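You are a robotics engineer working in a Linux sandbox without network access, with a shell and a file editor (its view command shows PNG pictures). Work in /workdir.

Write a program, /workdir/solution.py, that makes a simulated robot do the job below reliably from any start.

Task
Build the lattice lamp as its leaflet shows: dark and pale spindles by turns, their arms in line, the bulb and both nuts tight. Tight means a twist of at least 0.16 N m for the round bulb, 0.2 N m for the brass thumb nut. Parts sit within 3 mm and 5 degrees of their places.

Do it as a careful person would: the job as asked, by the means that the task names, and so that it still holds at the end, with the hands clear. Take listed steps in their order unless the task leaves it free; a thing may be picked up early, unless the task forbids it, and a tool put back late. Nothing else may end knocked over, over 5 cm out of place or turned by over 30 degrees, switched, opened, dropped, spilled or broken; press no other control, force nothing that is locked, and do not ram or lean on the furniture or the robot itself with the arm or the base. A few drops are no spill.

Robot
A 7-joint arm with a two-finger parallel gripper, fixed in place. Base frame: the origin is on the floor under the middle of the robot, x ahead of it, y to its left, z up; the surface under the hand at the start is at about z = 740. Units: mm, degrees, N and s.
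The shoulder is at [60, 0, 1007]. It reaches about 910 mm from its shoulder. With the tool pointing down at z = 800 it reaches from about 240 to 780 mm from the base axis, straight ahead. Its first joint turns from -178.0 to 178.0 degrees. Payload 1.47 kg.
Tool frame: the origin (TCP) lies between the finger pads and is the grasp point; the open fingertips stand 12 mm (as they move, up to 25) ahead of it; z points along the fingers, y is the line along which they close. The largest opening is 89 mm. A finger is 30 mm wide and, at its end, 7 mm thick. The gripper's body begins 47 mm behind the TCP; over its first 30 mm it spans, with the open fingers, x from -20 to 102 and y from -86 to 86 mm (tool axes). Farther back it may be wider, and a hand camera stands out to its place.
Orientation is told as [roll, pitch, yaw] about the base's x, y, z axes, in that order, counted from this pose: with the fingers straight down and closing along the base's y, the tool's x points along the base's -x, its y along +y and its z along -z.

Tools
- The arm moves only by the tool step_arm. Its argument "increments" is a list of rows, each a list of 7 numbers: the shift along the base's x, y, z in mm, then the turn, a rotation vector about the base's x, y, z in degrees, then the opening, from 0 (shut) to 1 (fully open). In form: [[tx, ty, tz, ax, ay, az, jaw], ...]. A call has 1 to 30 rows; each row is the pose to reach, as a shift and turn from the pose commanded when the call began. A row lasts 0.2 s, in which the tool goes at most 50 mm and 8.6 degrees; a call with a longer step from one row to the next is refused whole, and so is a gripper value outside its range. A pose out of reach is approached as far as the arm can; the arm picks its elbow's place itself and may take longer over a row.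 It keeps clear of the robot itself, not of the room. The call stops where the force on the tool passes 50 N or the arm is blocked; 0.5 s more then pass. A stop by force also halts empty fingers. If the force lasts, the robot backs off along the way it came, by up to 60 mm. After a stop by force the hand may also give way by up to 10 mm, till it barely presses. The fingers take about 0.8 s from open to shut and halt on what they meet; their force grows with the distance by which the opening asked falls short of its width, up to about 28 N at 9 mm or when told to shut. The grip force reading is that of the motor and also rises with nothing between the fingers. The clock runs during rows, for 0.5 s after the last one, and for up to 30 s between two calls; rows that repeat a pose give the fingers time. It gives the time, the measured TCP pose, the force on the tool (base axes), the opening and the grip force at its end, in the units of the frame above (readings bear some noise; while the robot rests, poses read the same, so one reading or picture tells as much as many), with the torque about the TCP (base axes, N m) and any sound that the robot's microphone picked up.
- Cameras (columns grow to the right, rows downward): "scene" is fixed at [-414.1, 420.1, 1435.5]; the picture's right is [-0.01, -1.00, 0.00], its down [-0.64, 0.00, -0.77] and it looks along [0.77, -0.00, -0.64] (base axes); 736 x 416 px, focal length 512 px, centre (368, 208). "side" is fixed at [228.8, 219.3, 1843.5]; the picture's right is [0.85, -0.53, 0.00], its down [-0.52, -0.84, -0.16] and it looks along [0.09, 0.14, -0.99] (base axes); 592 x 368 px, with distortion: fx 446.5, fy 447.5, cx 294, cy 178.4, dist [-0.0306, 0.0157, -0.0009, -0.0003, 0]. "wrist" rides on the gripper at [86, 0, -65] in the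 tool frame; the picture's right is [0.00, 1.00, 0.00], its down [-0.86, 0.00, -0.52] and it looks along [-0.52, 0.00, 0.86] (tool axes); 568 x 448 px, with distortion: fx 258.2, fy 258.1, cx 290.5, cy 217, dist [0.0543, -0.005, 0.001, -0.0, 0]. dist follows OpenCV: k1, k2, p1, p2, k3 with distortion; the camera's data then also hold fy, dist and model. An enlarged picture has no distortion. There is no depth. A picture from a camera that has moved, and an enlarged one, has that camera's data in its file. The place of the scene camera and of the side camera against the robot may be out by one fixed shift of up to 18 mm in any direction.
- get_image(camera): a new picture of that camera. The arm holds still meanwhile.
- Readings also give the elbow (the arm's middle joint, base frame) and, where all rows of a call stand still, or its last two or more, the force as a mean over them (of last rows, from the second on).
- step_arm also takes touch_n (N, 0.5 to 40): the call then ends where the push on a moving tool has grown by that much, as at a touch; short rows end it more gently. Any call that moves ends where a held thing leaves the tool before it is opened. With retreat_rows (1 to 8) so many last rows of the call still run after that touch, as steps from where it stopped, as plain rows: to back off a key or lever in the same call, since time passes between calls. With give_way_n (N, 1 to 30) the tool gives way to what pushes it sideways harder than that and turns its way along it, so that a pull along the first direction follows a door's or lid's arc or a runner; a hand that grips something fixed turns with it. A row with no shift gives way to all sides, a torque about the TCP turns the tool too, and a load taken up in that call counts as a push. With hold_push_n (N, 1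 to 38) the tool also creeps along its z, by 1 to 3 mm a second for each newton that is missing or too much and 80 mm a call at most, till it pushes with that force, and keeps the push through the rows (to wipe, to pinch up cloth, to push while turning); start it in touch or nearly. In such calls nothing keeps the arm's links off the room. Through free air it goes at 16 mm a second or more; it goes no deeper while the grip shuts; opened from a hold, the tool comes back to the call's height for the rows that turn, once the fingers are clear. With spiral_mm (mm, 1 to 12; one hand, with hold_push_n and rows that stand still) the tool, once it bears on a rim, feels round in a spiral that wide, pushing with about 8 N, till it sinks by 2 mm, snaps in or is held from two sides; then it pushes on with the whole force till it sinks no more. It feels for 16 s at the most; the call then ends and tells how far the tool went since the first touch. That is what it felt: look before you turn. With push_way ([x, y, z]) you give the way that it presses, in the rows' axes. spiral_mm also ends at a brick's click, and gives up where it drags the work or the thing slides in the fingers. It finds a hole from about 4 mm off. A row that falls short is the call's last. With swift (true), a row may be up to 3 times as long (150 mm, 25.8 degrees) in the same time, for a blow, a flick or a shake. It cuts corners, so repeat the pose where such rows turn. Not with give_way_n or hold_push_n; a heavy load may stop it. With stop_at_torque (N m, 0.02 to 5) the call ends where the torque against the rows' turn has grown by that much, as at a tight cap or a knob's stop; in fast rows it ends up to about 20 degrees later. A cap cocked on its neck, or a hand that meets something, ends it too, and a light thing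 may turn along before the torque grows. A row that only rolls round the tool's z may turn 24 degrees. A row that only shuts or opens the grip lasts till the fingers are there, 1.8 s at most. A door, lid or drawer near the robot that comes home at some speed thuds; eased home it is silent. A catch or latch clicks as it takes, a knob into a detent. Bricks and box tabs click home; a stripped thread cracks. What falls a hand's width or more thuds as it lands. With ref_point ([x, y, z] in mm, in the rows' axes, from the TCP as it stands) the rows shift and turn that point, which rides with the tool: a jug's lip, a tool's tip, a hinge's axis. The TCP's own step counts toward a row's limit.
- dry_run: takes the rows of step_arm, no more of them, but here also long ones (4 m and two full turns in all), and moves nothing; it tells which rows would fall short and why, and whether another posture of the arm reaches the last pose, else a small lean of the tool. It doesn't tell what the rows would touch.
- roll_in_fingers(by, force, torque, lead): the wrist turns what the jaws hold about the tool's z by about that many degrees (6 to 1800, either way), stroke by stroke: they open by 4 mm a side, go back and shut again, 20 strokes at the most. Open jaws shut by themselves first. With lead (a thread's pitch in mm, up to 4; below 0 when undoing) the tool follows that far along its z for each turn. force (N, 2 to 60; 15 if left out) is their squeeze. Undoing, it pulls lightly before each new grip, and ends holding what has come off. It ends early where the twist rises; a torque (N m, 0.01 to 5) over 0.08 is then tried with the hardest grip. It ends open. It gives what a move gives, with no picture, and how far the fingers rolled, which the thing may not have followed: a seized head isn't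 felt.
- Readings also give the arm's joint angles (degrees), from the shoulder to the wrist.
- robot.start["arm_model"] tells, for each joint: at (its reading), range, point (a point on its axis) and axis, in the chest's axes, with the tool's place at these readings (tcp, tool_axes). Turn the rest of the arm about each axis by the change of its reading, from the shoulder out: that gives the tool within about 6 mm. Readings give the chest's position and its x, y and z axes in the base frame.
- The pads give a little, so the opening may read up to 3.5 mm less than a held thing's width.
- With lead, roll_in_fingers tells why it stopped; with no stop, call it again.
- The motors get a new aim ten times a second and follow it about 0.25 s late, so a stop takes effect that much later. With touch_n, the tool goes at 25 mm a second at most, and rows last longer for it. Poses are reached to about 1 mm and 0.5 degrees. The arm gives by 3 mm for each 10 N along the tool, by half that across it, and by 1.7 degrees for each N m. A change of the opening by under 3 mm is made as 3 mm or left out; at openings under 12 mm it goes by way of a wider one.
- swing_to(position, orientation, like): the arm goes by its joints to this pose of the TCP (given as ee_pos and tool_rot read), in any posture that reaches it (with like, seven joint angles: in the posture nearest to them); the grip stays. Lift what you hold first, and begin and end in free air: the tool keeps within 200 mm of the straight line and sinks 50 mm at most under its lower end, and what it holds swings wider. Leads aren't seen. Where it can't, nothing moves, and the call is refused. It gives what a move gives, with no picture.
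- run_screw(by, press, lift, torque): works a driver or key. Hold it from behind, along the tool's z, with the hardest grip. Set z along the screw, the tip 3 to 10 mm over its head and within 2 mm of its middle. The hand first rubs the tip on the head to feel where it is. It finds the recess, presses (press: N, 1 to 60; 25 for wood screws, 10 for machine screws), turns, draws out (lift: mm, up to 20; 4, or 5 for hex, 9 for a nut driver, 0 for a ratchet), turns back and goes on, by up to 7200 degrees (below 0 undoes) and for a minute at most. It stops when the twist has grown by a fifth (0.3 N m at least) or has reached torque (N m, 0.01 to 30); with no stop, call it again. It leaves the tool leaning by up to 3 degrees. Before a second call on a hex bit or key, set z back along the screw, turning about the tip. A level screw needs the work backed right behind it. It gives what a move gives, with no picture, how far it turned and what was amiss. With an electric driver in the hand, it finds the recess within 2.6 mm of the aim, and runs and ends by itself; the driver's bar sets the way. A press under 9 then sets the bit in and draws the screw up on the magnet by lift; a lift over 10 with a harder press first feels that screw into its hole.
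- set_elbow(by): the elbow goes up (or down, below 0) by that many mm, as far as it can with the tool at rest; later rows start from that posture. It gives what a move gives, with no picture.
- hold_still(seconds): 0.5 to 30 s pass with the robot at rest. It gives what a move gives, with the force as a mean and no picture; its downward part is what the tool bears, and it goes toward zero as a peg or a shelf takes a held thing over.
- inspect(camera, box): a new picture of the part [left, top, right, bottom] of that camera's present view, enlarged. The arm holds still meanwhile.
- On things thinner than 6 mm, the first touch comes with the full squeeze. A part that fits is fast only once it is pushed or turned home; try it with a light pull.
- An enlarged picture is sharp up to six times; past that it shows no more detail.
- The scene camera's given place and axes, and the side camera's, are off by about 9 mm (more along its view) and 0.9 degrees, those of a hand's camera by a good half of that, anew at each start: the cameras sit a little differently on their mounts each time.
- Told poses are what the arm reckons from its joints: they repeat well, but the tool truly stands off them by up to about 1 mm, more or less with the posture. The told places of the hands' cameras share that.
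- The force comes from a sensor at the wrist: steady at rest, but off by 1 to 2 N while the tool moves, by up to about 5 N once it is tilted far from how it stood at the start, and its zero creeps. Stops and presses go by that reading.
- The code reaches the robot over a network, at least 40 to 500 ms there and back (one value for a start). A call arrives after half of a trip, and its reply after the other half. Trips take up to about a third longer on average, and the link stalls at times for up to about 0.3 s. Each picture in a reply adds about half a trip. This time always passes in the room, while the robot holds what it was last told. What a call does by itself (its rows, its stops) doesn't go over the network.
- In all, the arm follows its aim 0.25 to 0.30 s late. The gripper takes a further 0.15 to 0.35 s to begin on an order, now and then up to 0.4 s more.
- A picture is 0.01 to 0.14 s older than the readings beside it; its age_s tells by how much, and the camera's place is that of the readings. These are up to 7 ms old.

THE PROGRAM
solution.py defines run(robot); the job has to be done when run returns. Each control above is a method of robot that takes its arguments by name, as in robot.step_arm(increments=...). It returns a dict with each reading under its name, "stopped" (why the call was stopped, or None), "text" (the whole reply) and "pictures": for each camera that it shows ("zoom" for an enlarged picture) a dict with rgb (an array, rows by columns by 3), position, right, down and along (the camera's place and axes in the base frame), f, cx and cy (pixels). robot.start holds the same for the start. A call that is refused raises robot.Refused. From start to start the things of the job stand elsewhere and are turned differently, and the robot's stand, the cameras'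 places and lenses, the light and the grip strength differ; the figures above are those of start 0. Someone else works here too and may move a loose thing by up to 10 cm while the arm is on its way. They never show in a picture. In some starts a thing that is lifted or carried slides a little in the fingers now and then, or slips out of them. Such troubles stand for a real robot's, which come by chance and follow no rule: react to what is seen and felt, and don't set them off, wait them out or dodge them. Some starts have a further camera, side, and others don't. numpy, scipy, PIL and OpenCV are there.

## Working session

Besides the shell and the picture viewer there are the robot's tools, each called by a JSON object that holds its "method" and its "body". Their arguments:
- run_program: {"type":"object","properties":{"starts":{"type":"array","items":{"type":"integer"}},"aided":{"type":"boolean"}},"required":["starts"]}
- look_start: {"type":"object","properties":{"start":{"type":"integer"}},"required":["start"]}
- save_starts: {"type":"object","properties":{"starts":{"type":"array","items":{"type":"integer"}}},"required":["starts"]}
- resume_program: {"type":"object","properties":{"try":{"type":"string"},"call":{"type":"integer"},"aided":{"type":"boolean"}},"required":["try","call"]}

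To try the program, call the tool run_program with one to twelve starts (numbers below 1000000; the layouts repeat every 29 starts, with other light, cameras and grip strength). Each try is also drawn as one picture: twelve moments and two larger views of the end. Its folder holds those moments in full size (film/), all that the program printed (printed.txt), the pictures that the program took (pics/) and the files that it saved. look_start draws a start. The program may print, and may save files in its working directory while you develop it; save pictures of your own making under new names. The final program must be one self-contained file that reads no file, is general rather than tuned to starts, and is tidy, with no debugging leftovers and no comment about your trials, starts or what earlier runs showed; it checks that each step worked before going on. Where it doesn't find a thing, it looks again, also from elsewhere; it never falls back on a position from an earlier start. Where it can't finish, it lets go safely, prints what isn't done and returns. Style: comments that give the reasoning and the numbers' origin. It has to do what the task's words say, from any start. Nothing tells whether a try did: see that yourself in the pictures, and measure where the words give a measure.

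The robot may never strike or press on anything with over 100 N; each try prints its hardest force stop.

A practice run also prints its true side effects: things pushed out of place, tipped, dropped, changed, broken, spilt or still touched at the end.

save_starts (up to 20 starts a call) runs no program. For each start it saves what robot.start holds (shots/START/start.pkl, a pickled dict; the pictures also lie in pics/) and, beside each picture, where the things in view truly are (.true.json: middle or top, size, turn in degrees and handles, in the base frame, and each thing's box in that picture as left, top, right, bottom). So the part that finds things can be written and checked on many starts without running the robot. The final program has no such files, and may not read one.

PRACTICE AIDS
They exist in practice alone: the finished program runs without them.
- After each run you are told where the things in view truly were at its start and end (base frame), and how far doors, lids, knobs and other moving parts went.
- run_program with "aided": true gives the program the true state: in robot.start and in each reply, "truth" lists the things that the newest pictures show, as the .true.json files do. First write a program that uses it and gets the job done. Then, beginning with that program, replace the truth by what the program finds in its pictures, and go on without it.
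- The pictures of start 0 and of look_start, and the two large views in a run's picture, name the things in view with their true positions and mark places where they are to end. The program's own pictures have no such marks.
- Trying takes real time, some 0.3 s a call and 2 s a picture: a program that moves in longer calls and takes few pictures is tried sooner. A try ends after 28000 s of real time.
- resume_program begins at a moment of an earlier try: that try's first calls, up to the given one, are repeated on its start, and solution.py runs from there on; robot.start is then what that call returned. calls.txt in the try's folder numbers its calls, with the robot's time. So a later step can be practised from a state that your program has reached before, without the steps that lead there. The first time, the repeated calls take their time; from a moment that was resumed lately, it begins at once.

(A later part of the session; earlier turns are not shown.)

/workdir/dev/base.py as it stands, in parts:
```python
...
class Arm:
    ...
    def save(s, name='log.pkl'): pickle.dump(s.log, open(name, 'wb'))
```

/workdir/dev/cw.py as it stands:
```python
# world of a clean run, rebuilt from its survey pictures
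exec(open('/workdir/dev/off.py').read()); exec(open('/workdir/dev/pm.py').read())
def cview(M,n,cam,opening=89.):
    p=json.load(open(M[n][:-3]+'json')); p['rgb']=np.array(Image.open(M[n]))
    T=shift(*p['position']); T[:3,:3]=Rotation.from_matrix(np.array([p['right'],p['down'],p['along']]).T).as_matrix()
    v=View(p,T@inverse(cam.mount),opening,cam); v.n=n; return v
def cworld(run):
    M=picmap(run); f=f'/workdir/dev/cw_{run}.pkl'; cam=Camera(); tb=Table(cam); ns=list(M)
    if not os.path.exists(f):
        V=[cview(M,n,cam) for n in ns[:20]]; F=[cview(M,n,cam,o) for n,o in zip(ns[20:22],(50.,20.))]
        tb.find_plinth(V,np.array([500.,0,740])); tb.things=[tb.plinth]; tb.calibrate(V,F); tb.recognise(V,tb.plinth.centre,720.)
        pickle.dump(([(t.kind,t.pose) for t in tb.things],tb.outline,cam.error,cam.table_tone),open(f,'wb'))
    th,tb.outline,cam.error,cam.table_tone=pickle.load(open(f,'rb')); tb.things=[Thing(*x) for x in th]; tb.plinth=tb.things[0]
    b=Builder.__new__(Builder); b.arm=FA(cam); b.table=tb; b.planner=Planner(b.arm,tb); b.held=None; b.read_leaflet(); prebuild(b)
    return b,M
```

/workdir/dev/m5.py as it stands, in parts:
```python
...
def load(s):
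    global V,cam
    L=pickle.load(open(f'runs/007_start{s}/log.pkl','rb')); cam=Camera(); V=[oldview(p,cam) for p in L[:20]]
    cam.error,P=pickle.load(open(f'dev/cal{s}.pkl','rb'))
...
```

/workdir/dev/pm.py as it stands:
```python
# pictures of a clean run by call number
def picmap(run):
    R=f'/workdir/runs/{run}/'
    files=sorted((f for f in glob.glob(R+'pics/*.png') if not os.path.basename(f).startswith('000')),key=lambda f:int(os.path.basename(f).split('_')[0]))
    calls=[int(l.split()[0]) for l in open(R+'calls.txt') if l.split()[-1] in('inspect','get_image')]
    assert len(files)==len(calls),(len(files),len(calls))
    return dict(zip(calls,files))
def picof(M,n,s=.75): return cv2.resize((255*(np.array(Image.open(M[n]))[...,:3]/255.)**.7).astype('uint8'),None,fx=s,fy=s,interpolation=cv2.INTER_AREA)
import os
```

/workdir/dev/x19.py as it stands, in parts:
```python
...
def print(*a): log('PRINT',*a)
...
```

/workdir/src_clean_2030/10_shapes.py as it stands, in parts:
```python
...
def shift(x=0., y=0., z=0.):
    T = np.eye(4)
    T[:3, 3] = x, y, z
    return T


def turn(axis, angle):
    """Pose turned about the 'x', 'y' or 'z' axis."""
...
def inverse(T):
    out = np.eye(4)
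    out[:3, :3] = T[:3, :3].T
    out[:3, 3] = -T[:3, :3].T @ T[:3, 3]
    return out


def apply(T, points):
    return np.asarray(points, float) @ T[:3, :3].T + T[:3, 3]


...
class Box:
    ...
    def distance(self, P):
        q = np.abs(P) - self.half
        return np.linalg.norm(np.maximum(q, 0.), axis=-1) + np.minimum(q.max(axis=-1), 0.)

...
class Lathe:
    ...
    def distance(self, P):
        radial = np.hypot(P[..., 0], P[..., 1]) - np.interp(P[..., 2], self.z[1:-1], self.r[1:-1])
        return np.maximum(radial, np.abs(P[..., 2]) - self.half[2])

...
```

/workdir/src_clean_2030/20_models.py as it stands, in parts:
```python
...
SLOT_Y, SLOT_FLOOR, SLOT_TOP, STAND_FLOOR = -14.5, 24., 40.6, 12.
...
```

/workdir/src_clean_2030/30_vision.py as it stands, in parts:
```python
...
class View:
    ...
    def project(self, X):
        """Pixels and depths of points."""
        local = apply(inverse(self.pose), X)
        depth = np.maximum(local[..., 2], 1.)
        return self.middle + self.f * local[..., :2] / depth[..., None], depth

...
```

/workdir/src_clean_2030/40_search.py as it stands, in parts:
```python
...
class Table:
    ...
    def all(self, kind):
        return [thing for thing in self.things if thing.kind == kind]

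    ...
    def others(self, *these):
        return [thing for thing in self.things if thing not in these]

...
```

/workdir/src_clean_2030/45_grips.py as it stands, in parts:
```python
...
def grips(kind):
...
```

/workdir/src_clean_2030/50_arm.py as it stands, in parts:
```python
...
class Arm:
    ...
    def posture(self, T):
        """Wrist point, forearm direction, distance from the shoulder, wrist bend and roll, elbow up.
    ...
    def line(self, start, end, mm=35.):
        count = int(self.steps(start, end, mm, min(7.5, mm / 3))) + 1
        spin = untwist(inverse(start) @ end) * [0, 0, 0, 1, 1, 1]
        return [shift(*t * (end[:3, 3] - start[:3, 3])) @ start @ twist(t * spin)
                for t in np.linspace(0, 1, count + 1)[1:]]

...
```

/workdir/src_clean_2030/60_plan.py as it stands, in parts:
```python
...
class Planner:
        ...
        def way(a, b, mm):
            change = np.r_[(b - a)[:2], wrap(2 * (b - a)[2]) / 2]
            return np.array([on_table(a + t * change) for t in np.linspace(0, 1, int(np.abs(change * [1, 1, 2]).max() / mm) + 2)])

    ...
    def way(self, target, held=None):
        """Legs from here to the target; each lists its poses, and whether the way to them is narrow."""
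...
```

View /workdir/v/m.png

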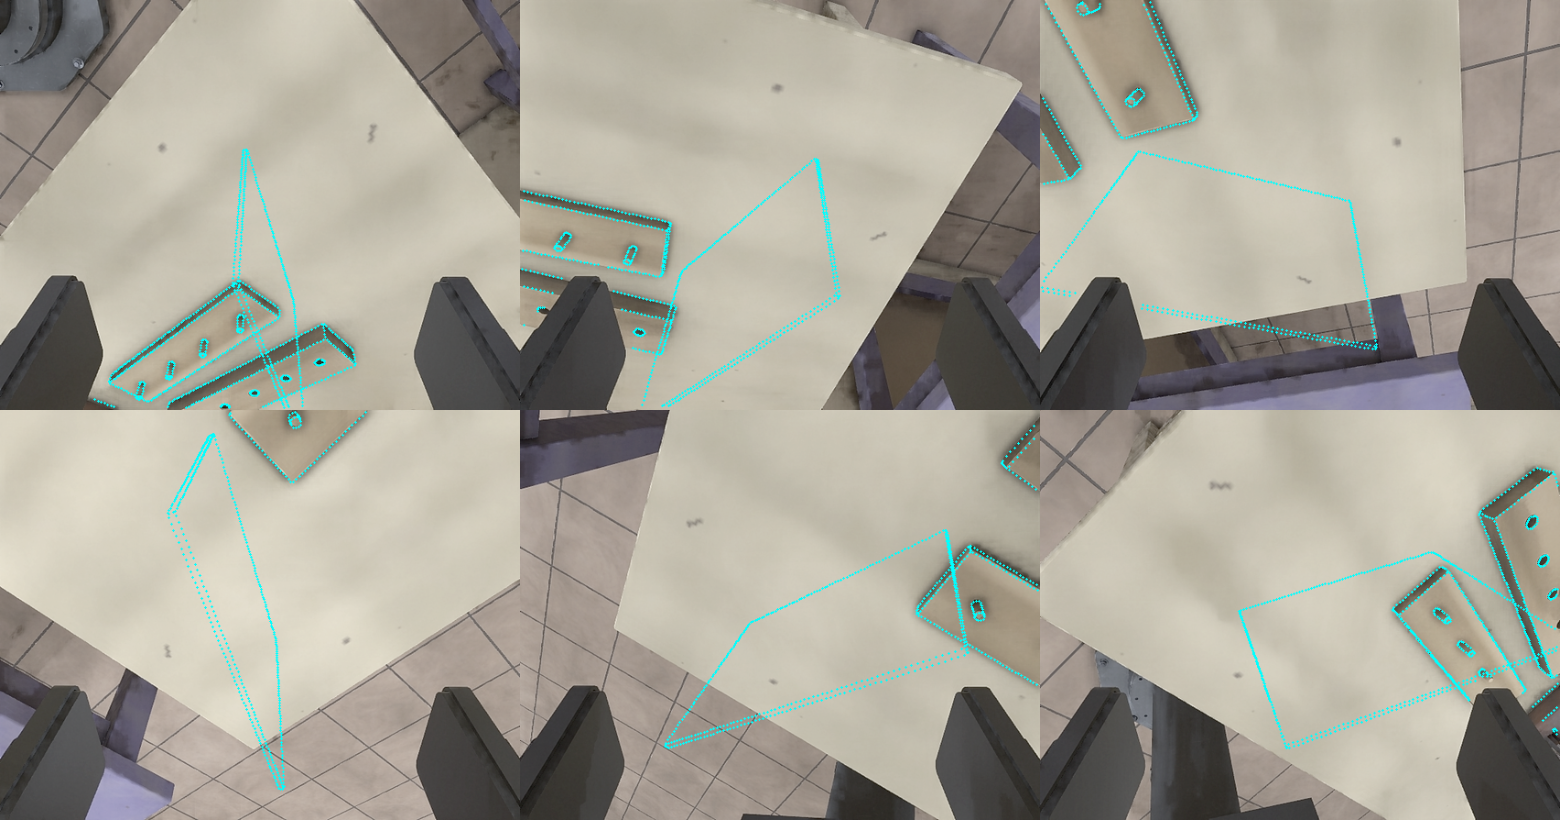

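```bash
cd /workdir && cat > /tmp/m.py <<'EOF'
exec(open('/workdir/dev/cw.py').read())
def show(T): return np.r_[T[:3,3].round(1), Rotation.from_matrix(T[:3,:3]).as_euler('xyz',degrees=True).round(1)].tolist()
b,M=cworld('050_start121'); tb=b.table
g=[g for g in grips('panel') if g.point[0]==40 and g.tilt==30][0]
ims=[]
for n in (798,813,857,1075,1096,1071):
    v=cview(M,n,tb.camera,3.); im=(255*(v.rgb/255.)**.7).astype('uint8').copy()
    p=json.load(open(M[n][:-3]+'json')); T=shift(*p['position']); T[:3,:3]=Rotation.from_matrix(np.array([p['right'],p['down'],p['along']]).T).as_matrix(); T=T@inverse(tb.camera.mount)
    P=T@inverse(g.tool); print(n,show(T),show(P),p['f'])
    if n==1071: P=shift(z=-60)@P
    for c in apply(P,[[x,0,z] for x in(-90,90) for z in(0,149.5)]):
        u=v.project(c[None])[0][0]; cv2.line(im,(int(u[0])-40,int(u[1])),(int(u[0])-12,int(u[1])),(255,0,0),1)
    ims.append(im[:,150:420])
Image.fromarray(np.hstack(ims)).save('v/m.png'); print(STAND_FLOOR)
EOF
python3 /tmp/m.py; sed -n '1075,1112p' runs/050_start121/calls.txt | tr '\n' ';'
```

```text
798 [776.6, 203.2, 900.6, -176.3, 30.0, 150.1] [812.0, 171.6, 751.2, 3.2, 0.0, 148.3] 342.6
813 [775.8, 199.6, 943.2, -179.2, 30.0, 148.5] [814.5, 173.5, 793.5, 0.7, -0.0, 148.1] 334.9
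857 [771.3, 197.2, 943.0, 180.0, 29.7, 148.1] [810.4, 172.9, 793.0, -0.0, -0.3, 148.1] 336.7
1075 [478.9, 650.4, 888.8, 179.7, 30.1, -92.0] [479.8, 697.4, 739.2, -0.2, 0.1, -91.9] 342.6
1096 [480.7, 651.5, 942.9, 179.7, 29.9, -91.9] [481.5, 698.0, 793.2, -0.2, -0.1, -91.7] 334.9
1071 [479.1, 650.0, 949.0, 179.7, 30.1, -92.0] [480.0, 697.0, 799.5, -0.2, 0.1, -91.9] 422.1
12.0
1075 2561.6 s inspect;1076 2563.7 s step_arm;1077 2565.1 s hold_still;1078 2567.0 s step_arm;1079 2568.6 s step_arm;1080 2569.9 s set_elbow;1081 2571.6 s step_arm;1082 2576.6 s step_arm;1083 2581.6 s step_arm;1084 2583.0 s step_arm;1085 2584.7 s step_arm;1086 2586.3 s set_elbow;1087 2587.5 s step_arm;1088 2589.5 s step_arm;1089 2591.5 s step_arm;1090 2593.7 s step_arm;1091 2598.9 s step_arm;1092 2603.9 s step_arm;1093 2605.3 s step_arm;1094 2607.1 s step_arm;1095 2608.5 s hold_still;1096 2609.0 s inspect;1097 2611.1 s step_arm;1098 2616.3 s step_arm;1099 2620.3 s step_arm;1100 2622.3 s step_arm;1101 2624.6 s step_arm;1102 2626.2 s step_arm;1103 2627.8 s step_arm;1104 2629.4 s step_arm;1105 2631.2 s step_arm;1106 2632.4 s step_arm;1107 2634.8 s step_arm;1108 2640.5 s step_arm;1109 2642.1 s set_elbow;1110 2643.6 s hold_still;1111 2644.0 s inspect;1112 2647.8 s step_arm;
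```

View /workdir/v/m.png

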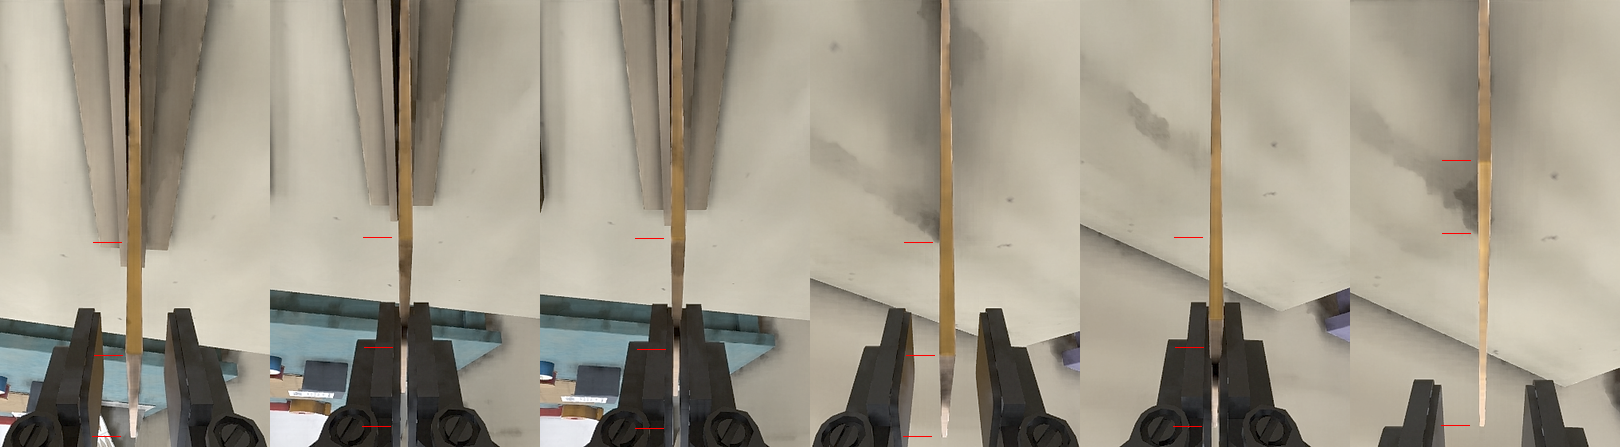

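```bash
cd /workdir && cat > /tmp/m.py <<'EOF'
exec(open('/workdir/dev/cw.py').read())
def show(T): return np.r_[T[:3,3].round(), Rotation.from_matrix(T[:3,:3]).as_euler('xyz',degrees=True).round()].tolist()
b,M=cworld('050_start121'); tb=b.table; p=tb.all('panel')[0]
g=[g for g in grips('panel') if g.point[0]==40 and g.tilt==30][0]
for P0,P1 in ((shift(812,172,801)@turn('z',148),shift(130,595,765)@turn('z',-165)),(shift(480,697,790)@turn('z',-92),shift(130,595,765)@turn('z',-150))):
    p.pose=P0; b.arm.pose=P0@g.tool; b.arm.opening=3.; b.arm.joints[6]=b.arm.posture(b.arm.pose)[4]
    for leg in b.planner.way(P1@g.tool,p):
        print('leg',len(leg))
        for T,n in leg[::2]:
            X=apply(T@inverse(g.tool),p.shape.skin); d={t.kind:t.shape.distance(apply(inverse(t.pose),X)).min() for t in tb.others(p)}; k=min(d,key=d.get)
            print('  ',show(T),n,k,round(d[k]),np.round([float(v) for v in b.arm.posture(T)[2:]]))
EOF
python3 /tmp/m.py; for r in 031_start5 037_start34; do grep -A22 'plan panel' runs/$r/log.txt | tail -24 | cut -c1-190; done; grep -n "stand" src/40_search.py
```

```text
leg 2
   [772.0, 197.0, 970.0, 180.0, 30.0, 148.0] False stand 46 [ 611.   56. -115.]
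leg 23
   [754.0, 233.0, 990.0, 180.0, 30.0, 150.0] False stand 66 [ 612.   58. -115.]
   [712.0, 302.0, 990.0, 180.0, 30.0, 154.0] False plinth 78 [ 604.   58. -112.]
   [664.0, 364.0, 990.0, 180.0, 30.0, 158.0] False bulb 38 [ 596.   58. -109.]
   [610.0, 420.0, 990.0, 180.0, 29.0, 162.0] False bulb 52 [ 587.   58. -106.]
   [551.0, 468.0, 990.0, 180.0, 29.0, 166.0] False leaflet 48 [ 579.   59. -103.]
   [488.0, 509.0, 990.0, 180.0, 29.0, 170.0] False leaflet 48 [ 571.   59. -100.]
   [422.0, 541.0, 990.0, -180.0, 29.0, 175.0] False leaflet 59 [563.  59. -97.]
   [355.0, 565.0, 990.0, -180.0, 29.0, 179.0] False pegs 70 [556.  60. -95.]
   [286.0, 582.0, 990.0, -180.0, 29.0, -177.0] False pegs 70 [548.  61. -92.]
   [218.0, 590.0, 990.0, -180.0, 30.0, -173.0] False pegs 70 [540.  61. -89.]
   [150.0, 590.0, 990.0, -180.0, 30.0, -169.0] False pegs 70 [532.  62. -86.]
   [85.0, 583.0, 990.0, 180.0, 30.0, -165.0] False pegs 70 [525.  63. -84.]
leg 3
   [85.0, 583.0, 965.0, 180.0, 30.0, -165.0] False pegs 51 [516.  59. -82.]
   [85.0, 583.0, 915.0, 180.0, 30.0, -165.0] False pegs 22 [504.  52. -78.]
leg 2
   [478.0, 650.0, 965.0, 180.0, 30.0, -92.0] False rack 96 [618.  49. 135.]
leg 42
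   [468.0, 651.0, 990.0, -176.0, 29.0, -84.0] False rack 115 [620.  52. 131.]
   [447.0, 653.0, 990.0, -168.0, 25.0, -68.0] False rack 124 [612.  51. 119.]
   [426.0, 654.0, 990.0, -162.0, 20.0, -53.0] False leaflet 130 [605.  50. 107.]
   [405.0, 654.0, 990.0, -158.0, 14.0, -39.0] False rack 126 [597.  49.  96.]
   [384.0, 654.0, 990.0, -156.0, 7.0, -26.0] False rack 101 [589.  49.  84.]
   [364.0, 653.0, 990.0, -156.0, -0.0, -13.0] False rack 78 [582.  48.  73.]
   [344.0, 652.0, 990.0, -158.0, -7.0, 0.0] False rack 57 [574.  47.  62.]
   [324.0, 650.0, 990.0, -161.0, -13.0, 14.0] False rack 41 [567.  47.  51.]
   [305.0, 647.0, 990.0, -167.0, -18.0, 28.0] False rack 33 [560.  47.  40.]
   [285.0, 644.0, 990.0, -173.0, -21.0, 43.0] False rack 30 [553.  47.  29.]
   [266.0, 640.0, 990.0, 180.0, -22.0, 59.0] False rack 30 [546.  46.  19.]
   [248.0, 636.0, 990.0, 173.0, -21.0, 75.0] False rack 30 [540.  46.   8.]
   [229.0, 631.0, 990.0, 167.0, -18.0, 90.0] False rack 33 [533.  46.  -3.]
   [211.0, 626.0, 990.0, 161.0, -13.0, 104.0] False rack 37 [527.  46. -14.]
   [194.0, 620.0, 990.0, 158.0, -7.0, 118.0] False rack 42 [520.  47. -25.]
   [177.0, 614.0, 990.0, 156.0, -0.0, 131.0] False rack 48 [514.  47. -35.]
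   [160.0, 607.0, 990.0, 156.0, 7.0, 144.0] False rack 55 [508.  47. -46.]
   [144.0, 600.0, 990.0, 158.0, 14.0, 157.0] False rack 63 [503.  48. -57.]
   [128.0, 592.0, 990.0, 162.0, 20.0, 171.0] False pegs 66 [497.  48. -68.]
   [112.0, 584.0, 990.0, 168.0, 25.0, -174.0] False pegs 67 [491.  49. -79.]
   [97.0, 576.0, 990.0, 176.0, 29.0, -158.0] False pegs 69 [486.  49. -91.]
leg 3
   [90.0, 572.0, 965.0, 180.0, 30.0, -150.0] False pegs 71 [475.  46. -94.]
   [90.0, 572.0, 915.0, 180.0, 30.0, -150.0] False pegs 42 [463.  39. -89.]
look 747 panel 0.86/248 [0.3, 0.5, -0.0, 0.1, -0.1, -0.0] 
plan panel cost 3.0 tilt 30 final False take [776.2, 202.0, 901.9, -176.4, 29.9, 150.2] put [84.8, 582.8, 889.7, -180.0, 30.0, -165.0] 0.1s
  #748 1x[0.2,0.2,-10,0.1,-0.1,-0.1,0.1] -> [776.1,202.4,952.3] F[0,-0.5,0.6] T[0.06,0.02,0.03] w9.2  
  #749 11x[0,0,-50,0,0,0,0.1]{'touch_n': 6.0} -> [775.9,202.3,902] F[0.3,-0.3,0.5] T[0.02,0.05,0.03] w9.2 j[8,53,28,60,-54,65,-105] 
  #752 1x[0,0,0,0,0,0,0] -> [775.9,202.4,902.1] F[0.2,-0.2,0.5] T[0.03,0.03,0.04] w2.9  
  #754 5x[0,0,20,0,0,0,0]{'touch_n': 12.0} -> [775.9,201.9,922.3] F[0.2,-0.3,-0.1] T[0.04,0.03,0.02] w2.9  
  #755 3x[0,0,30,0,0,0,0] -> [775.8,202.5,952] F[0.3,-0.6,0.1] T[0.07,0.06,0.03] w2.9  
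take 751 0.90/492 [0.1, 0.2, -0.0, 0.1, -0.0, -0.1]  w 2.9
  #756 2x[-0.2,0.3,37.9,-0,0.1,0.1,0] -> [775.8,202.2,990.1] F[0.2,-0.4,0.2] T[0.07,0.04,0.03] w2.9  
  #757 23x[-691.4,380.2,0,3.3,-0.5,46.5,0] -> [84.1,582.3,989.8] F[-0.3,-0.7,0.2] T[0.07,0.01,0.05] w2.9 j[56,26,52,93,-52,78,-74] 
  #758 3x[0,0,-75,-0,-0,-0,0] -> [84.4,582.9,914.6] F[0.2,-0.6,-0.1] T[0.06,0.06,0.05] w2.9  
  #759 set_elbow{'by': 200} -> [84.4,582.8,914.8] F[-0.2,-0.5,0.5] T[0.04,0.06,0.03] w2.9  
  #760 1x[-0,-0.1,0,-0.1,-0,0.1,0] -> [84.4,582.8,914.7] F[0,-0.6,0.5] T[0.05,0.09,0.05] w2.9  
  #761 5x[0,0,-20.9,0,0,0,0]{'touch_n': 8.0} -> [84.8,582.3,894] F[0,-0.6,0.2] T[0.06,0.04,0.05] w2.9  
  #762 5x[0,0,-6,0,0,0,0]{'touch_n': 9.0} -> [84.5,582.9,889.9] F[-0.2,-1.2,4.3] T[0,-0.04,0.07] w2.9  
lowered [0.1, 0.4, -0.0] calls 3
  #763 1x[0,0,0,0,0,0,0.1] -> [84.6,582.1,887.2] F[-0.1,-0.7,0.3] T[0.09,0.01,0.06] w7.5  
  #764 8x[7,1.9,9,-7.7,28.9,0,0.1] -> [91.4,584.6,897.5] F[0.1,-0.6,0.6] T[0.1,0,0.01] w7.5  
  #765 4x[-29,-7.8,5,0,0,0,0.1] -> [61.8,576.2,902] F[-0.3,-0.7,0.5] T[0.12,-0.01,0.02] w7.5  
  #767 1x[0,0,0,0,0,0,0] -> [62.5,576.5,902] F[0.1,-0.6,0.6] T[0.11,0.01,0.02] w2.9  
  #769 4x[0,0,30,0,0,0,0] -> [61.9,576.6,931.2] F[0.1,-0.8,-0.1] T[0.1,0.01,0.02] w2.9  
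  #770 4x[-0.6,-0,110,-0.1,0,-0,0] -> [62.2,576.2,1041] F[0.4,-0.4,0] T[0.05,0.06,0] w2.9  
  #771 12x[421.1,-218,0,-2.9,0.6,-52.1,0] -> [483.2,358.2,1041] F[-0.2,-0.3,-0.3] T[0.06,-0.02,0.03] w2.9 j[25,19,20,81,-7,84,-98] 
  #772 3x[0,0,-86.5,-0,0,-0,0] -> [483.2,359,954.9] F[0.1,-0.5,0.2] T[0.09,0.01,0.01] w2.9  
look 952 panel 0.88/261 [0.1, 0.2, -0.0, 0.2, -0.1, -0.2] 
plan panel cost 3.0 tilt 30 final False take [777.8, 198.6, 903.1, -176.6, 30.0, 149.5] put [84.7, 582.9, 889.7, -180.0, 30.0, -165.0] 0.1s
  #953 1x[-0.3,-0.3,-9.9,0.2,-0.1,-0.2,0.1] -> [777.4,198.1,953.5] F[-0.4,0.4,0.2] T[-0.04,-0.06,0.07] w9.7  
  #954 11x[0,0,-50,0,0,0,0.1]{'touch_n': 6.0} -> [777.4,198.1,902.9] F[-0.6,0.4,-0.4] T[-0.05,-0.11,0.08] w9.7 j[20,49,4,62,-35,57,-110] 
  #957 1x[0,0,0,0,0,0,0] -> [777.5,198.3,903.2] F[-0.8,0.1,-0.3] T[-0.05,-0.06,0.09] w2.7  
  #959 4x[0,0,20,0,0,0,0]{'touch_n': 12.0} -> [777.3,198.7,923.5] F[-0.3,0.4,-0.7] T[-0.04,-0.06,0.06] w2.7  
  #960 3x[0,0,30,0,0,0,0] -> [777,198.2,953.3] F[-1,0.3,-0.8] T[-0.03,-0.14,0.09] w2.7  
take 956 0.81/508 [-0.1, -0.1, 0.0, -0.1, 0.0, 0.0]  w 2.7
  #961 2x[-0.6,-0.2,36.6,0.1,-0.1,-0.1,0] -> [776.8,198.3,989.3] F[-0.3,0.6,-0.9] T[-0.07,-0.06,0.04] w2.7  
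  #962 23x[-692.4,384.7,0,2.7,-0.4,47.4,0] -> [85.2,583.5,989.3] F[-0.7,0.4,-0.7] T[-0.04,-0.13,0.01] w2.7 j[72,20,32,95,-43,72,-78] 
  #963 3x[-0,0,-75,0,-0,-0,0] -> [84.7,583.3,915.2] F[-1.1,0.3,-0.3] T[-0.04,-0.15,0.03] w2.7  
  #964 set_elbow{'by': 200} -> [84.8,583.3,915] F[-1,0.2,-0.2] T[-0.03,-0.13,0.04] w2.7  
  #965 1x[-0.2,-0.4,0,-0.2,0,-0.2,0] -> [83.8,582.7,914.5] F[-0.7,0.1,-0.9] T[-0.01,-0.13,0.04] w2.7  
  #966 5x[0,0,-21.3,0,0,0,0]{'touch_n': 8.0} -> [84.4,583.6,894.3] F[-0.4,0.6,-0.6] T[-0.08,-0.09,0.02] w2.7  
  #967 4x[0,0,-6,0,0,0,0]{'touch_n': 9.0} -> [84,584,891.4] F[-0.2,0.2,5.7] T[0,-0.32,0.01] w2.7  
lowered [-0.0, 0.6, 1.8] calls 3
  #968 1x[0,0,0,0,0,0,0.1] -> [83.9,583.9,891.2] F[-0.6,0.3,-0.1] T[-0.04,-0.11,0.04] w5.9  
  #969 8x[6.7,1.8,9.2,-7.9,29.3,-0,0.1] -> [90.8,584.9,897.2] F[-1.1,0.7,-0.2] T[-0.11,-0.15,0.03] w5.9  
  #970 4x[-29,-7.8,5,0,0,0,0.1] -> [61.6,576.3,901.9] F[-0.6,0.5,-0.3] T[-0.05,-0.1,0.04] w5.9  
  #972 1x[0,0,0,0,0,0,0] -> [62.1,576.4,901.9] F[-0.7,0.5,-0.4] T[-0.05,-0.11,0.04] w2.7  
  #974 4x[0,0,30,0,0,0,0] -> [61.5,576.6,932.1] F[-0.5,0.2,-0.9] T[-0.03,-0.06,0.04] w2.7  
  #975 4x[-0.6,0,129.9,-0.1,0,0,0] -> [61.4,576.3,1061.3] F[-0.5,-0.1,-1] T[0.01,-0.07,0.04] w2.7  
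  #976 12x[423.2,-219.8,0,-2.9,0.4,-52.5,0] -> [484,357.7,1061] F[-0.4,0.1,-0.4] T[0.02,-0.04,0.04] w2.7 j[24,20,22,77,-8,88,-98] 
  #977 3x[0,0,-78.8,-0,0,0,0] -> [484.5,357.3,982.2] F[-0.4,0.4,-0.5] T[-0.02,-0.05,0.04] w2.7  
189:        return [thing for thing in self.others(*but) if thing.kind not in ('panel', 'stand', 'holder', 'leaflet')]
232:        """Whether the points lie over the open floor by the table's near edge; the robot's own stand reaches out 250 mm."""
242:                height = z      # it stands somewhere in the lattice
247:        height = {'panel': STAND_FLOOR, 'bulb': HOLDER_FLOOR}.get(thing.kind, height)      # these stand in a groove or hole only
280:        """Turn a standing spindle so that most of its edges are borne out, if that gains such a share of them."""
297:        """Fit a spindle that may stand askew in its hole; tells if the pictures show one."""
336:        # What the panel and the bulb stand in is largely hidden by them.
337:        for kind, base, turns in (('panel', 'stand', [0]), ('bulb', 'holder', range(0, 180, 6))):
```

```bash
cd /workdir && sed -n '176,443p' src/40_search.py
```

```text
        return [thing for thing in self.things if thing.kind == kind]

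    def loose(self, kind):
        return [thing for thing in self.all(kind) if not thing.place]

    def missing(self, kind):
        return KIT[kind] - len(self.all(kind))

    def others(self, *these):
        return [thing for thing in self.things if thing not in these]

    def landmarks(self, *but):
        """The things whose edges are plain and whose poses are well known."""
        return [thing for thing in self.others(*but) if thing.kind not in ('panel', 'stand', 'holder', 'leaflet')]

    def over_plinth(self, point, margin=0.):
        return (np.abs(apply(inverse(self.plinth.pose), point)[:2]) < self.plinth.shape.solids[0].half[:2] + margin).all()

    def hints(self, kinds):
        """A few spots, well apart, where a missing thing of these kinds may be."""
        spots = []
        for thing in self.rejected:
            if thing.kind in kinds and self.missing(thing.kind) and not any(overlap(thing, other) for other in self.things):
                spots += [thing.centre] * all(np.linalg.norm(thing.centre - spot) > 80. for spot in spots)
        return spots[:3]

    def find_plinth(self, views, middle):
        """The plinth is the largest dark thing; seen from several sides it also shows how the camera sits."""
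        self.camera.balance(views)
        mosaic = Mosaic(views, middle, 700.)
        tried = []
        for pose, _ in mosaic.guesses('plinth', resting('plinth')[0], np.ones((mosaic.count,) * 2))[:3]:
            for flip in (0, 180):
                self.camera.error, plinth = np.eye(4), Thing('plinth', pose @ turn('z', flip))
                near = nearest_views(views, plinth, 14)
                self.camera.calibrate([(plinth, near, (), doubt([20, 20, .5, .05, .05, 6]))],
                                      np.repeat([14, 10, 7, 5, 3, 2, 1], 3))
                tried.append((match(plinth, near, ())[0], self.camera.error, plinth))
            if max(trial[0] for trial in tried) > .6:
                break
        score, self.camera.error, plinth = max(tried, key=lambda trial: trial[0], default=(0, np.eye(4), None))
        self.plinth = plinth if score > .45 else None
        return score

    def calibrate(self, views, finger_views):
        """The fingers fix where the camera sits, things far apart on the table fix where it points."""
        sightings = [(thing, nearest_views(views, thing, 14), self.others(thing), doubt([20, 20, .5, .05, .05, 6]))
                     for thing in self.things if thing.kind in ('plinth', 'middle rail', 'top rail', 'rack')]
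        self.camera.calibrate(sightings + finger_sightings(finger_views), (2, 2, 1.5, 1.5, 1, 1, .7, .5, .4, .3))

    def on_top(self, points):
        """How far inside the table's edge the points are."""
        inward = unit(np.roll(self.outline, -1, axis=0) - self.outline)
        return (points[..., :2] @ inward.T - (self.outline * inward).sum(axis=1)).min(axis=-1)

    def beyond(self, points):
        """Whether the points lie over the open floor by the table's near edge; the robot's own stand reaches out 250 mm."""
        return (self.on_top(points) < -12.) & (np.abs(np.linalg.norm(points[..., :2], axis=-1) - 525.) < 225.)

    def seat(self, thing):
        """Put an upright thing down on what is under it, or into the hole there."""
        height = 0.
        for base in self.things:
            x, y, z = apply(inverse(base.pose), thing.pose[:3, 3])
            half = base.shape.solids[0].half
            if base is self.plinth and abs(x) < half[0] and abs(y - ROW) < 14. and z > 28.:
                height = z      # it stands somewhere in the lattice
            elif base.kind in ('rack', 'pegs', 'holder', 'plinth') and abs(x) < half[0] and abs(y) < half[1]:
                height = 2 * half[2]
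                if base.kind == 'rack' and 'spindle' in thing.kind:
                    height -= TENON
        height = {'panel': STAND_FLOOR, 'bulb': HOLDER_FLOOR}.get(thing.kind, height)      # these stand in a groove or hole only
        thing.pose = shift(*thing.pose[:2, 3], TABLE + height) @ turn('z', bearing(thing.pose[:3, 0]))

    def settle(self, thing, views, reach, leans=()):
        """Fit a thing whose place is known to within the reach; tells how well its edges then agree."""
        others, views = self.others(thing), nearest_views(views, thing)
        upright = thing.upright
        turns = (0,) if upright else (-10, 0, 10)
        if upright and 'spindle' in thing.kind:
            turns = range(0, 180, 15)
        elif thing.shape.radius > 100 and reach > 10:
            turns = range(-12, 13, 3)
        if upright:
            self.seat(thing)
        poses = [moved(thing, np.radians([0, 0, 0, 0, 0, yaw])) for yaw in turns]
        poses += [shift(*thing.centre[:2], TABLE) @ pose for pose in leans
                  if abs(unit(pose[:2, 2]) @ unit(thing.pose[:2, 2])) > .95]
        best_of(thing, poses, grid(reach, max(1.5, reach / 7)), views, others, max(1.2, reach / 7))
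        if upright:
            self.seat(thing)
        slacks = (6, 4) * (reach > 10) + (3, 2, 1.5, 1, .7, .5)
        fit(thing, views, others, LEVEL if upright and thing.kind != 'panel' else FREE, slacks)
        if 'spindle' in thing.kind and not upright:
            rolls = [thing.pose @ turn('z', roll) for roll in range(0, 180, 10)]
            best_of(thing, rolls, np.outer(range(-2, 5), UP), views, others, 1.)
            fit(thing, views, others, FREE, (1.5, 1., .7, .5))
        if laid_flat(thing) is not None:
            thing.pose = laid_flat(thing)
            fit(thing, views, others, LEVEL, (1.5, 1., .7, .5))
        share, count = match(thing, views, others)
        return share * min(count / 90., 1.)     # a few edges may agree by chance

    def find_arms(self, spindle, views, gain=0.):
        """Turn a standing spindle so that most of its edges are borne out, if that gains such a share of them."""
        others = self.others(spindle)
        trials = [Thing(spindle.kind, spindle.pose @ turn('z', yaw)) for yaw in range(0, 180, 10)]
        scores = [evidence(trial, views, others) for trial in trials]
        scores[0] += gain * match(spindle, views, others)[1]
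        spindle.pose = trials[np.argmax(scores)].pose
        fit(spindle, views, others, LEVEL, (1., .7, .5, .4, .3))

    def find_lean(self, panel, views, most):
        """A groove lets the panel lean by some degrees either way, and a fit may take one face's edges for the other's."""
        others, foot = self.others(panel), shift(*panel.pose[:3, 3]) @ turn('z', bearing(panel.pose[:3, 0]))
        trials = [Thing('panel', foot @ turn('x', lean)) for lean in np.arange(-most, most + 1., 1.75)]
        for trial in trials:
            fit(trial, views, others, FREE, (2., 1.5, 1., .7, .4, .3))
        panel.pose = max(trials, key=lambda trial: match(trial, views, others)[0]).pose

    def find_wedged(self, spindle, views):
        """Fit a spindle that may stand askew in its hole; tells if the pictures show one."""
        others, collar = self.others(spindle), spindle.pose @ shift(z=TENON)
        poses = [shift(z=lean / 7.) @ collar @ turn('z', side) @ turn('y', lean) @ turn('z', yaw - side) @ shift(z=-TENON)
                 for lean in (7, 14, 21) for side in range(0, 360, 15) for yaw in (-30, 0, 30)]
        best_of(spindle, poses, np.zeros((1, 3)), views, others, 1.5)
        return self.settle(spindle, views, 1.5) > .5

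    def find_edge(self, mosaic):
        """The table is the rectangle round the larger patches of its colour."""
        top = ndimage.binary_opening(mosaic.layer('table', 0)[90:-90, 90:-90] > .7, iterations=4)
        labels = ndimage.label(top)[0]
        areas = np.bincount(labels[top])
        cells = np.argwhere(np.isin(labels, np.flatnonzero(areas > .1 * areas.max())))
        self.outline = cv2.boxPoints(cv2.minAreaRect(mosaic.places(*cells.T).astype(np.float32)))

    def credible(self, thing, edges, score, close):
        """Real things score over 0.05 from afar and show half of their edges from close by."""
        if not self.missing(thing.kind) or any(overlap(thing, other) for other in self.things):
            return False
        doubted = any(other.kind == thing.kind and overlap(thing, other) for other in self.refuted)
        return score > .05 and (edges > .47 if close else not doubted)

    def recognise(self, views, middle, reach):
        """Look within the reach of a point for whatever of the kit is not known."""
        mosaic, close = Mosaic(views, middle, reach), reach < 300.
        if self.outline is None:
            self.find_edge(mosaic)
        self.rejected = []
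        for kinds, finders in ((('leaflet', 'top rail', 'middle rail', 'rack', 'pegs'), [self.trials]),
                               (('panel', 'holder'), [self.trials]), (('panel',), [self.toppled]),
                               (('bulb', 'nut', 'post', 'dark spindle', 'pale spindle'), [self.trials] + [self.fallen] * close)):
            trials = [trial for kind in kinds if self.missing(kind) for finder in finders for trial in finder(kind, mosaic, views)]
            for score, edges, thing in sorted(trials, key=lambda trial: -trial[0]):
                if self.credible(thing, edges, score, close):
                    if 'spindle' in thing.kind and thing.upright:
                        self.find_arms(thing, nearest_views(views, thing))
                    self.things.append(thing)
                else:
                    self.rejected.append(thing)
        # What the panel and the bulb stand in is largely hidden by them.
        for kind, base, turns in (('panel', 'stand', [0]), ('bulb', 'holder', range(0, 180, 6))):
            for thing in self.all(kind):
                known = [other for other in self.all(base) if np.linalg.norm((other.pose - thing.pose)[:2, 3]) < 15.]
                if thing.lean < 20 and not known and not self.over_plinth(thing.centre):
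                    under = Thing(base, shift(*thing.pose[:2, 3], TABLE) @ turn('z', bearing(thing.pose[:3, 0])))
                    best_of(under, [under.pose @ turn('z', yaw) for yaw in turns], np.zeros((1, 3)),
                            nearest_views(views, under), self.things, 2.)
                    self.things = self.others(*self.all(base)) + [under]

    def allowed(self, kind, mosaic):
        """The cells in which to look."""
        allowed = ndimage.binary_dilation(mosaic.cells_in(self.outline), iterations=3)
        allowed &= np.linalg.norm(mosaic.places(*np.indices(allowed.shape)), axis=-1) < 1020.      # the arm's reach
        for leaflet in self.all('leaflet'):     # its drawings would pass for parts, its corners for the bulb
            rim = 35 * (kind == 'bulb')
            allowed &= ~mosaic.cells_in(apply(leaflet.pose, [[x, y, 0] for x in (-210 - rim, 210 + rim) for y in (-rim, 400)]))
        return allowed

    def trials(self, kind, mosaic, views):
        """Things of this kind where its colours are, each with a score from its colours and edges."""
        for attitudes in resting(kind):
            guesses = ((Thing(kind, pose), colour) for pose, colour in mosaic.guesses(kind, attitudes, self.allowed(kind, mosaic)))
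            free = (guess for guess in guesses if not any(overlap(guess[0], other) for other in self.things))
            for thing, colour in itertools.islice(free, 2 * KIT[kind] + 2):
                reach = {'leaflet': 36., 'panel': 28.}.get(kind, 6.)
                edges = self.settle(thing, views, reach, attitudes if thing.lean > 20 else ())
                yield edges * edges * colour, edges, thing

    def toppled(self, kind, mosaic, views):
        """Like the trials, for the panel as it lies flat or propped up on one of its edges."""
        attitudes = [turn('z', yaw) @ turn('x', 90. - slope) @ turn('y', upended) @ shift(*-SHAPES[kind].centre)
                     for yaw in range(0, 360, 10) for slope in (0, 12, 25, 40, 60) for upended in (0, 90)]
        attitudes = [shift(z=-apply(T, SHAPES[kind].skin)[:, 2].min()) @ T for T in attitudes]
        for pose, colour in mosaic.guesses(kind, attitudes, self.allowed(kind, mosaic))[:2]:
            thing = Thing(kind, pose)
            near = nearest_views(views, thing)
            fit(thing, near, self.things, doubt([20.] * 6), np.repeat([14, 10, 7, 5, 3, 2, 1, .5], 2))
            edges = match(thing, near, self.things)[0]
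            yield edges * edges * colour, edges, thing

    def fallen(self, kind, mosaic, views):
        """Like the trials, for a part in any pose: it lies where there are edges that no known thing explains."""
        shape, found, tried = SHAPES[kind], [], []
        fields = [view.unexplained(self.things) for view in views[-5:]]
        for attitude, centres in mosaic.perches(kind, self.things, self.allowed(kind, mosaic)):
            score, count = 0., 20.
            for view, field in zip(views[-5:], fields):
                X, normal = view.outline(shape, shift(*mosaic.middle) @ attitude, gap=9.)
                X, normal = X[::len(X) // 45 + 1], normal[::len(X) // 45 + 1]
                seen = sample(field, view.project(X - mosaic.middle + centres[:, None])[0])
                score += (seen * np.c_[doubled(normal), np.full(len(X), .3)]).sum(axis=(1, 2))
                count += len(X)
            found += [(score[k] / np.sqrt(count), shift(*centres[k]) @ attitude) for k in np.argsort(score)[-30:]]
        for _, pose in sorted(found, key=lambda pair: -pair[0]):
            thing = Thing(kind, pose)
            if len(tried) < 2 * self.missing(kind) + 4 and sum(np.linalg.norm(thing.centre - at) < 20. for at in tried) < 3:
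                tried.append(thing.centre)
                edges = self.settle(thing, views, 3.)
                yield edges * edges * self.tint(thing, views), edges, thing

    def tint(self, thing, views):
        """How much of the thing shows its main colour."""
        colour = thing.shape.solids[0].colour
        core = apply(thing.pose, probes(thing.shape, np.eye(4))[0][colour])
        seen = [sample(view.colour(colour)[..., None], view.project(core[view.clear(core, self.things)])[0]) for view in views]
        return np.vstack(seen + [[0.]]).mean()

    def review(self, views, middle, reach):
        """Forget the loose things that are gone from their places, and look for all that is missing."""
        gone = []
        for thing in self.others(self.plinth):
            if not thing.place and thing.kind in KIT and np.linalg.norm((thing.centre - middle)[:2]) < reach:
                share, count = match(thing, nearest_views(views, thing), self.others(thing))
                gone += [thing] * bool(count > 60 and share < THERE)
        self.things = self.others(*gone)
        self.recognise(views, middle, reach + 100.)
        for thing in gone:      # what is only in the way is safer kept than forgotten
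            self.things += [thing] * (thing.kind not in PARTS and self.missing(thing.kind) > 0)

    def follow_plinth(self, views):
        """Fit the plinth anew, and look for it in its surroundings if it has been moved."""
        plinth, near = self.plinth, nearest_views(views, self.plinth, 10)
        if self.refit(plinth, near, LEVEL, (4, 3, 2, 1, .7, .5))[0] > .45:
            return
        mosaic = Mosaic(views, plinth.centre, 300.)
        for pose, _ in mosaic.guesses('plinth', resting('plinth')[0], np.ones((mosaic.count,) * 2))[:2]:
            found = Thing('plinth', pose @ turn('z', 180. * (pose[:3, 0] @ plinth.pose[:3, 0] < 0)))
            fit(found, near, (), doubt([20, 20, .3, .1, .1, 6]), np.repeat([14, 10, 7, 5, 3, 2, 1], 2))
            if match(found, near, ())[0] > match(plinth, near, ())[0] + .1:
                self.move(plinth, found.pose)

    def move(self, base, pose):
        """What is built on the plinth goes with it."""
        change = pose @ inverse(base.pose)
        for thing in self.things:
            if thing is base or base is self.plinth and thing.place:
                thing.pose = change @ thing.pose

    def refit(self, base, views, stiffness, slacks=(2., 1.2, .7, .4, .3)):
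        """Fit the plinth or a thing that carries others; tells how well its edges then agree."""
        near, afield, others = Thing(base.kind, base.pose), Thing(base.kind, base.pose), self.others(base)
        best_of(afield, [base.pose], grid(4., 1.), views, others, .8)
        for seen in (near, afield):
            fit(seen, views, others, stiffness, slacks)
        # A search may gain 20 edge points by chance; one that undoes a wrong fit gains 60.
        self.move(base, (afield if evidence(afield, views, others) > evidence(near, views, others) + 32. else near).pose)
        return match(base, views, others)
```

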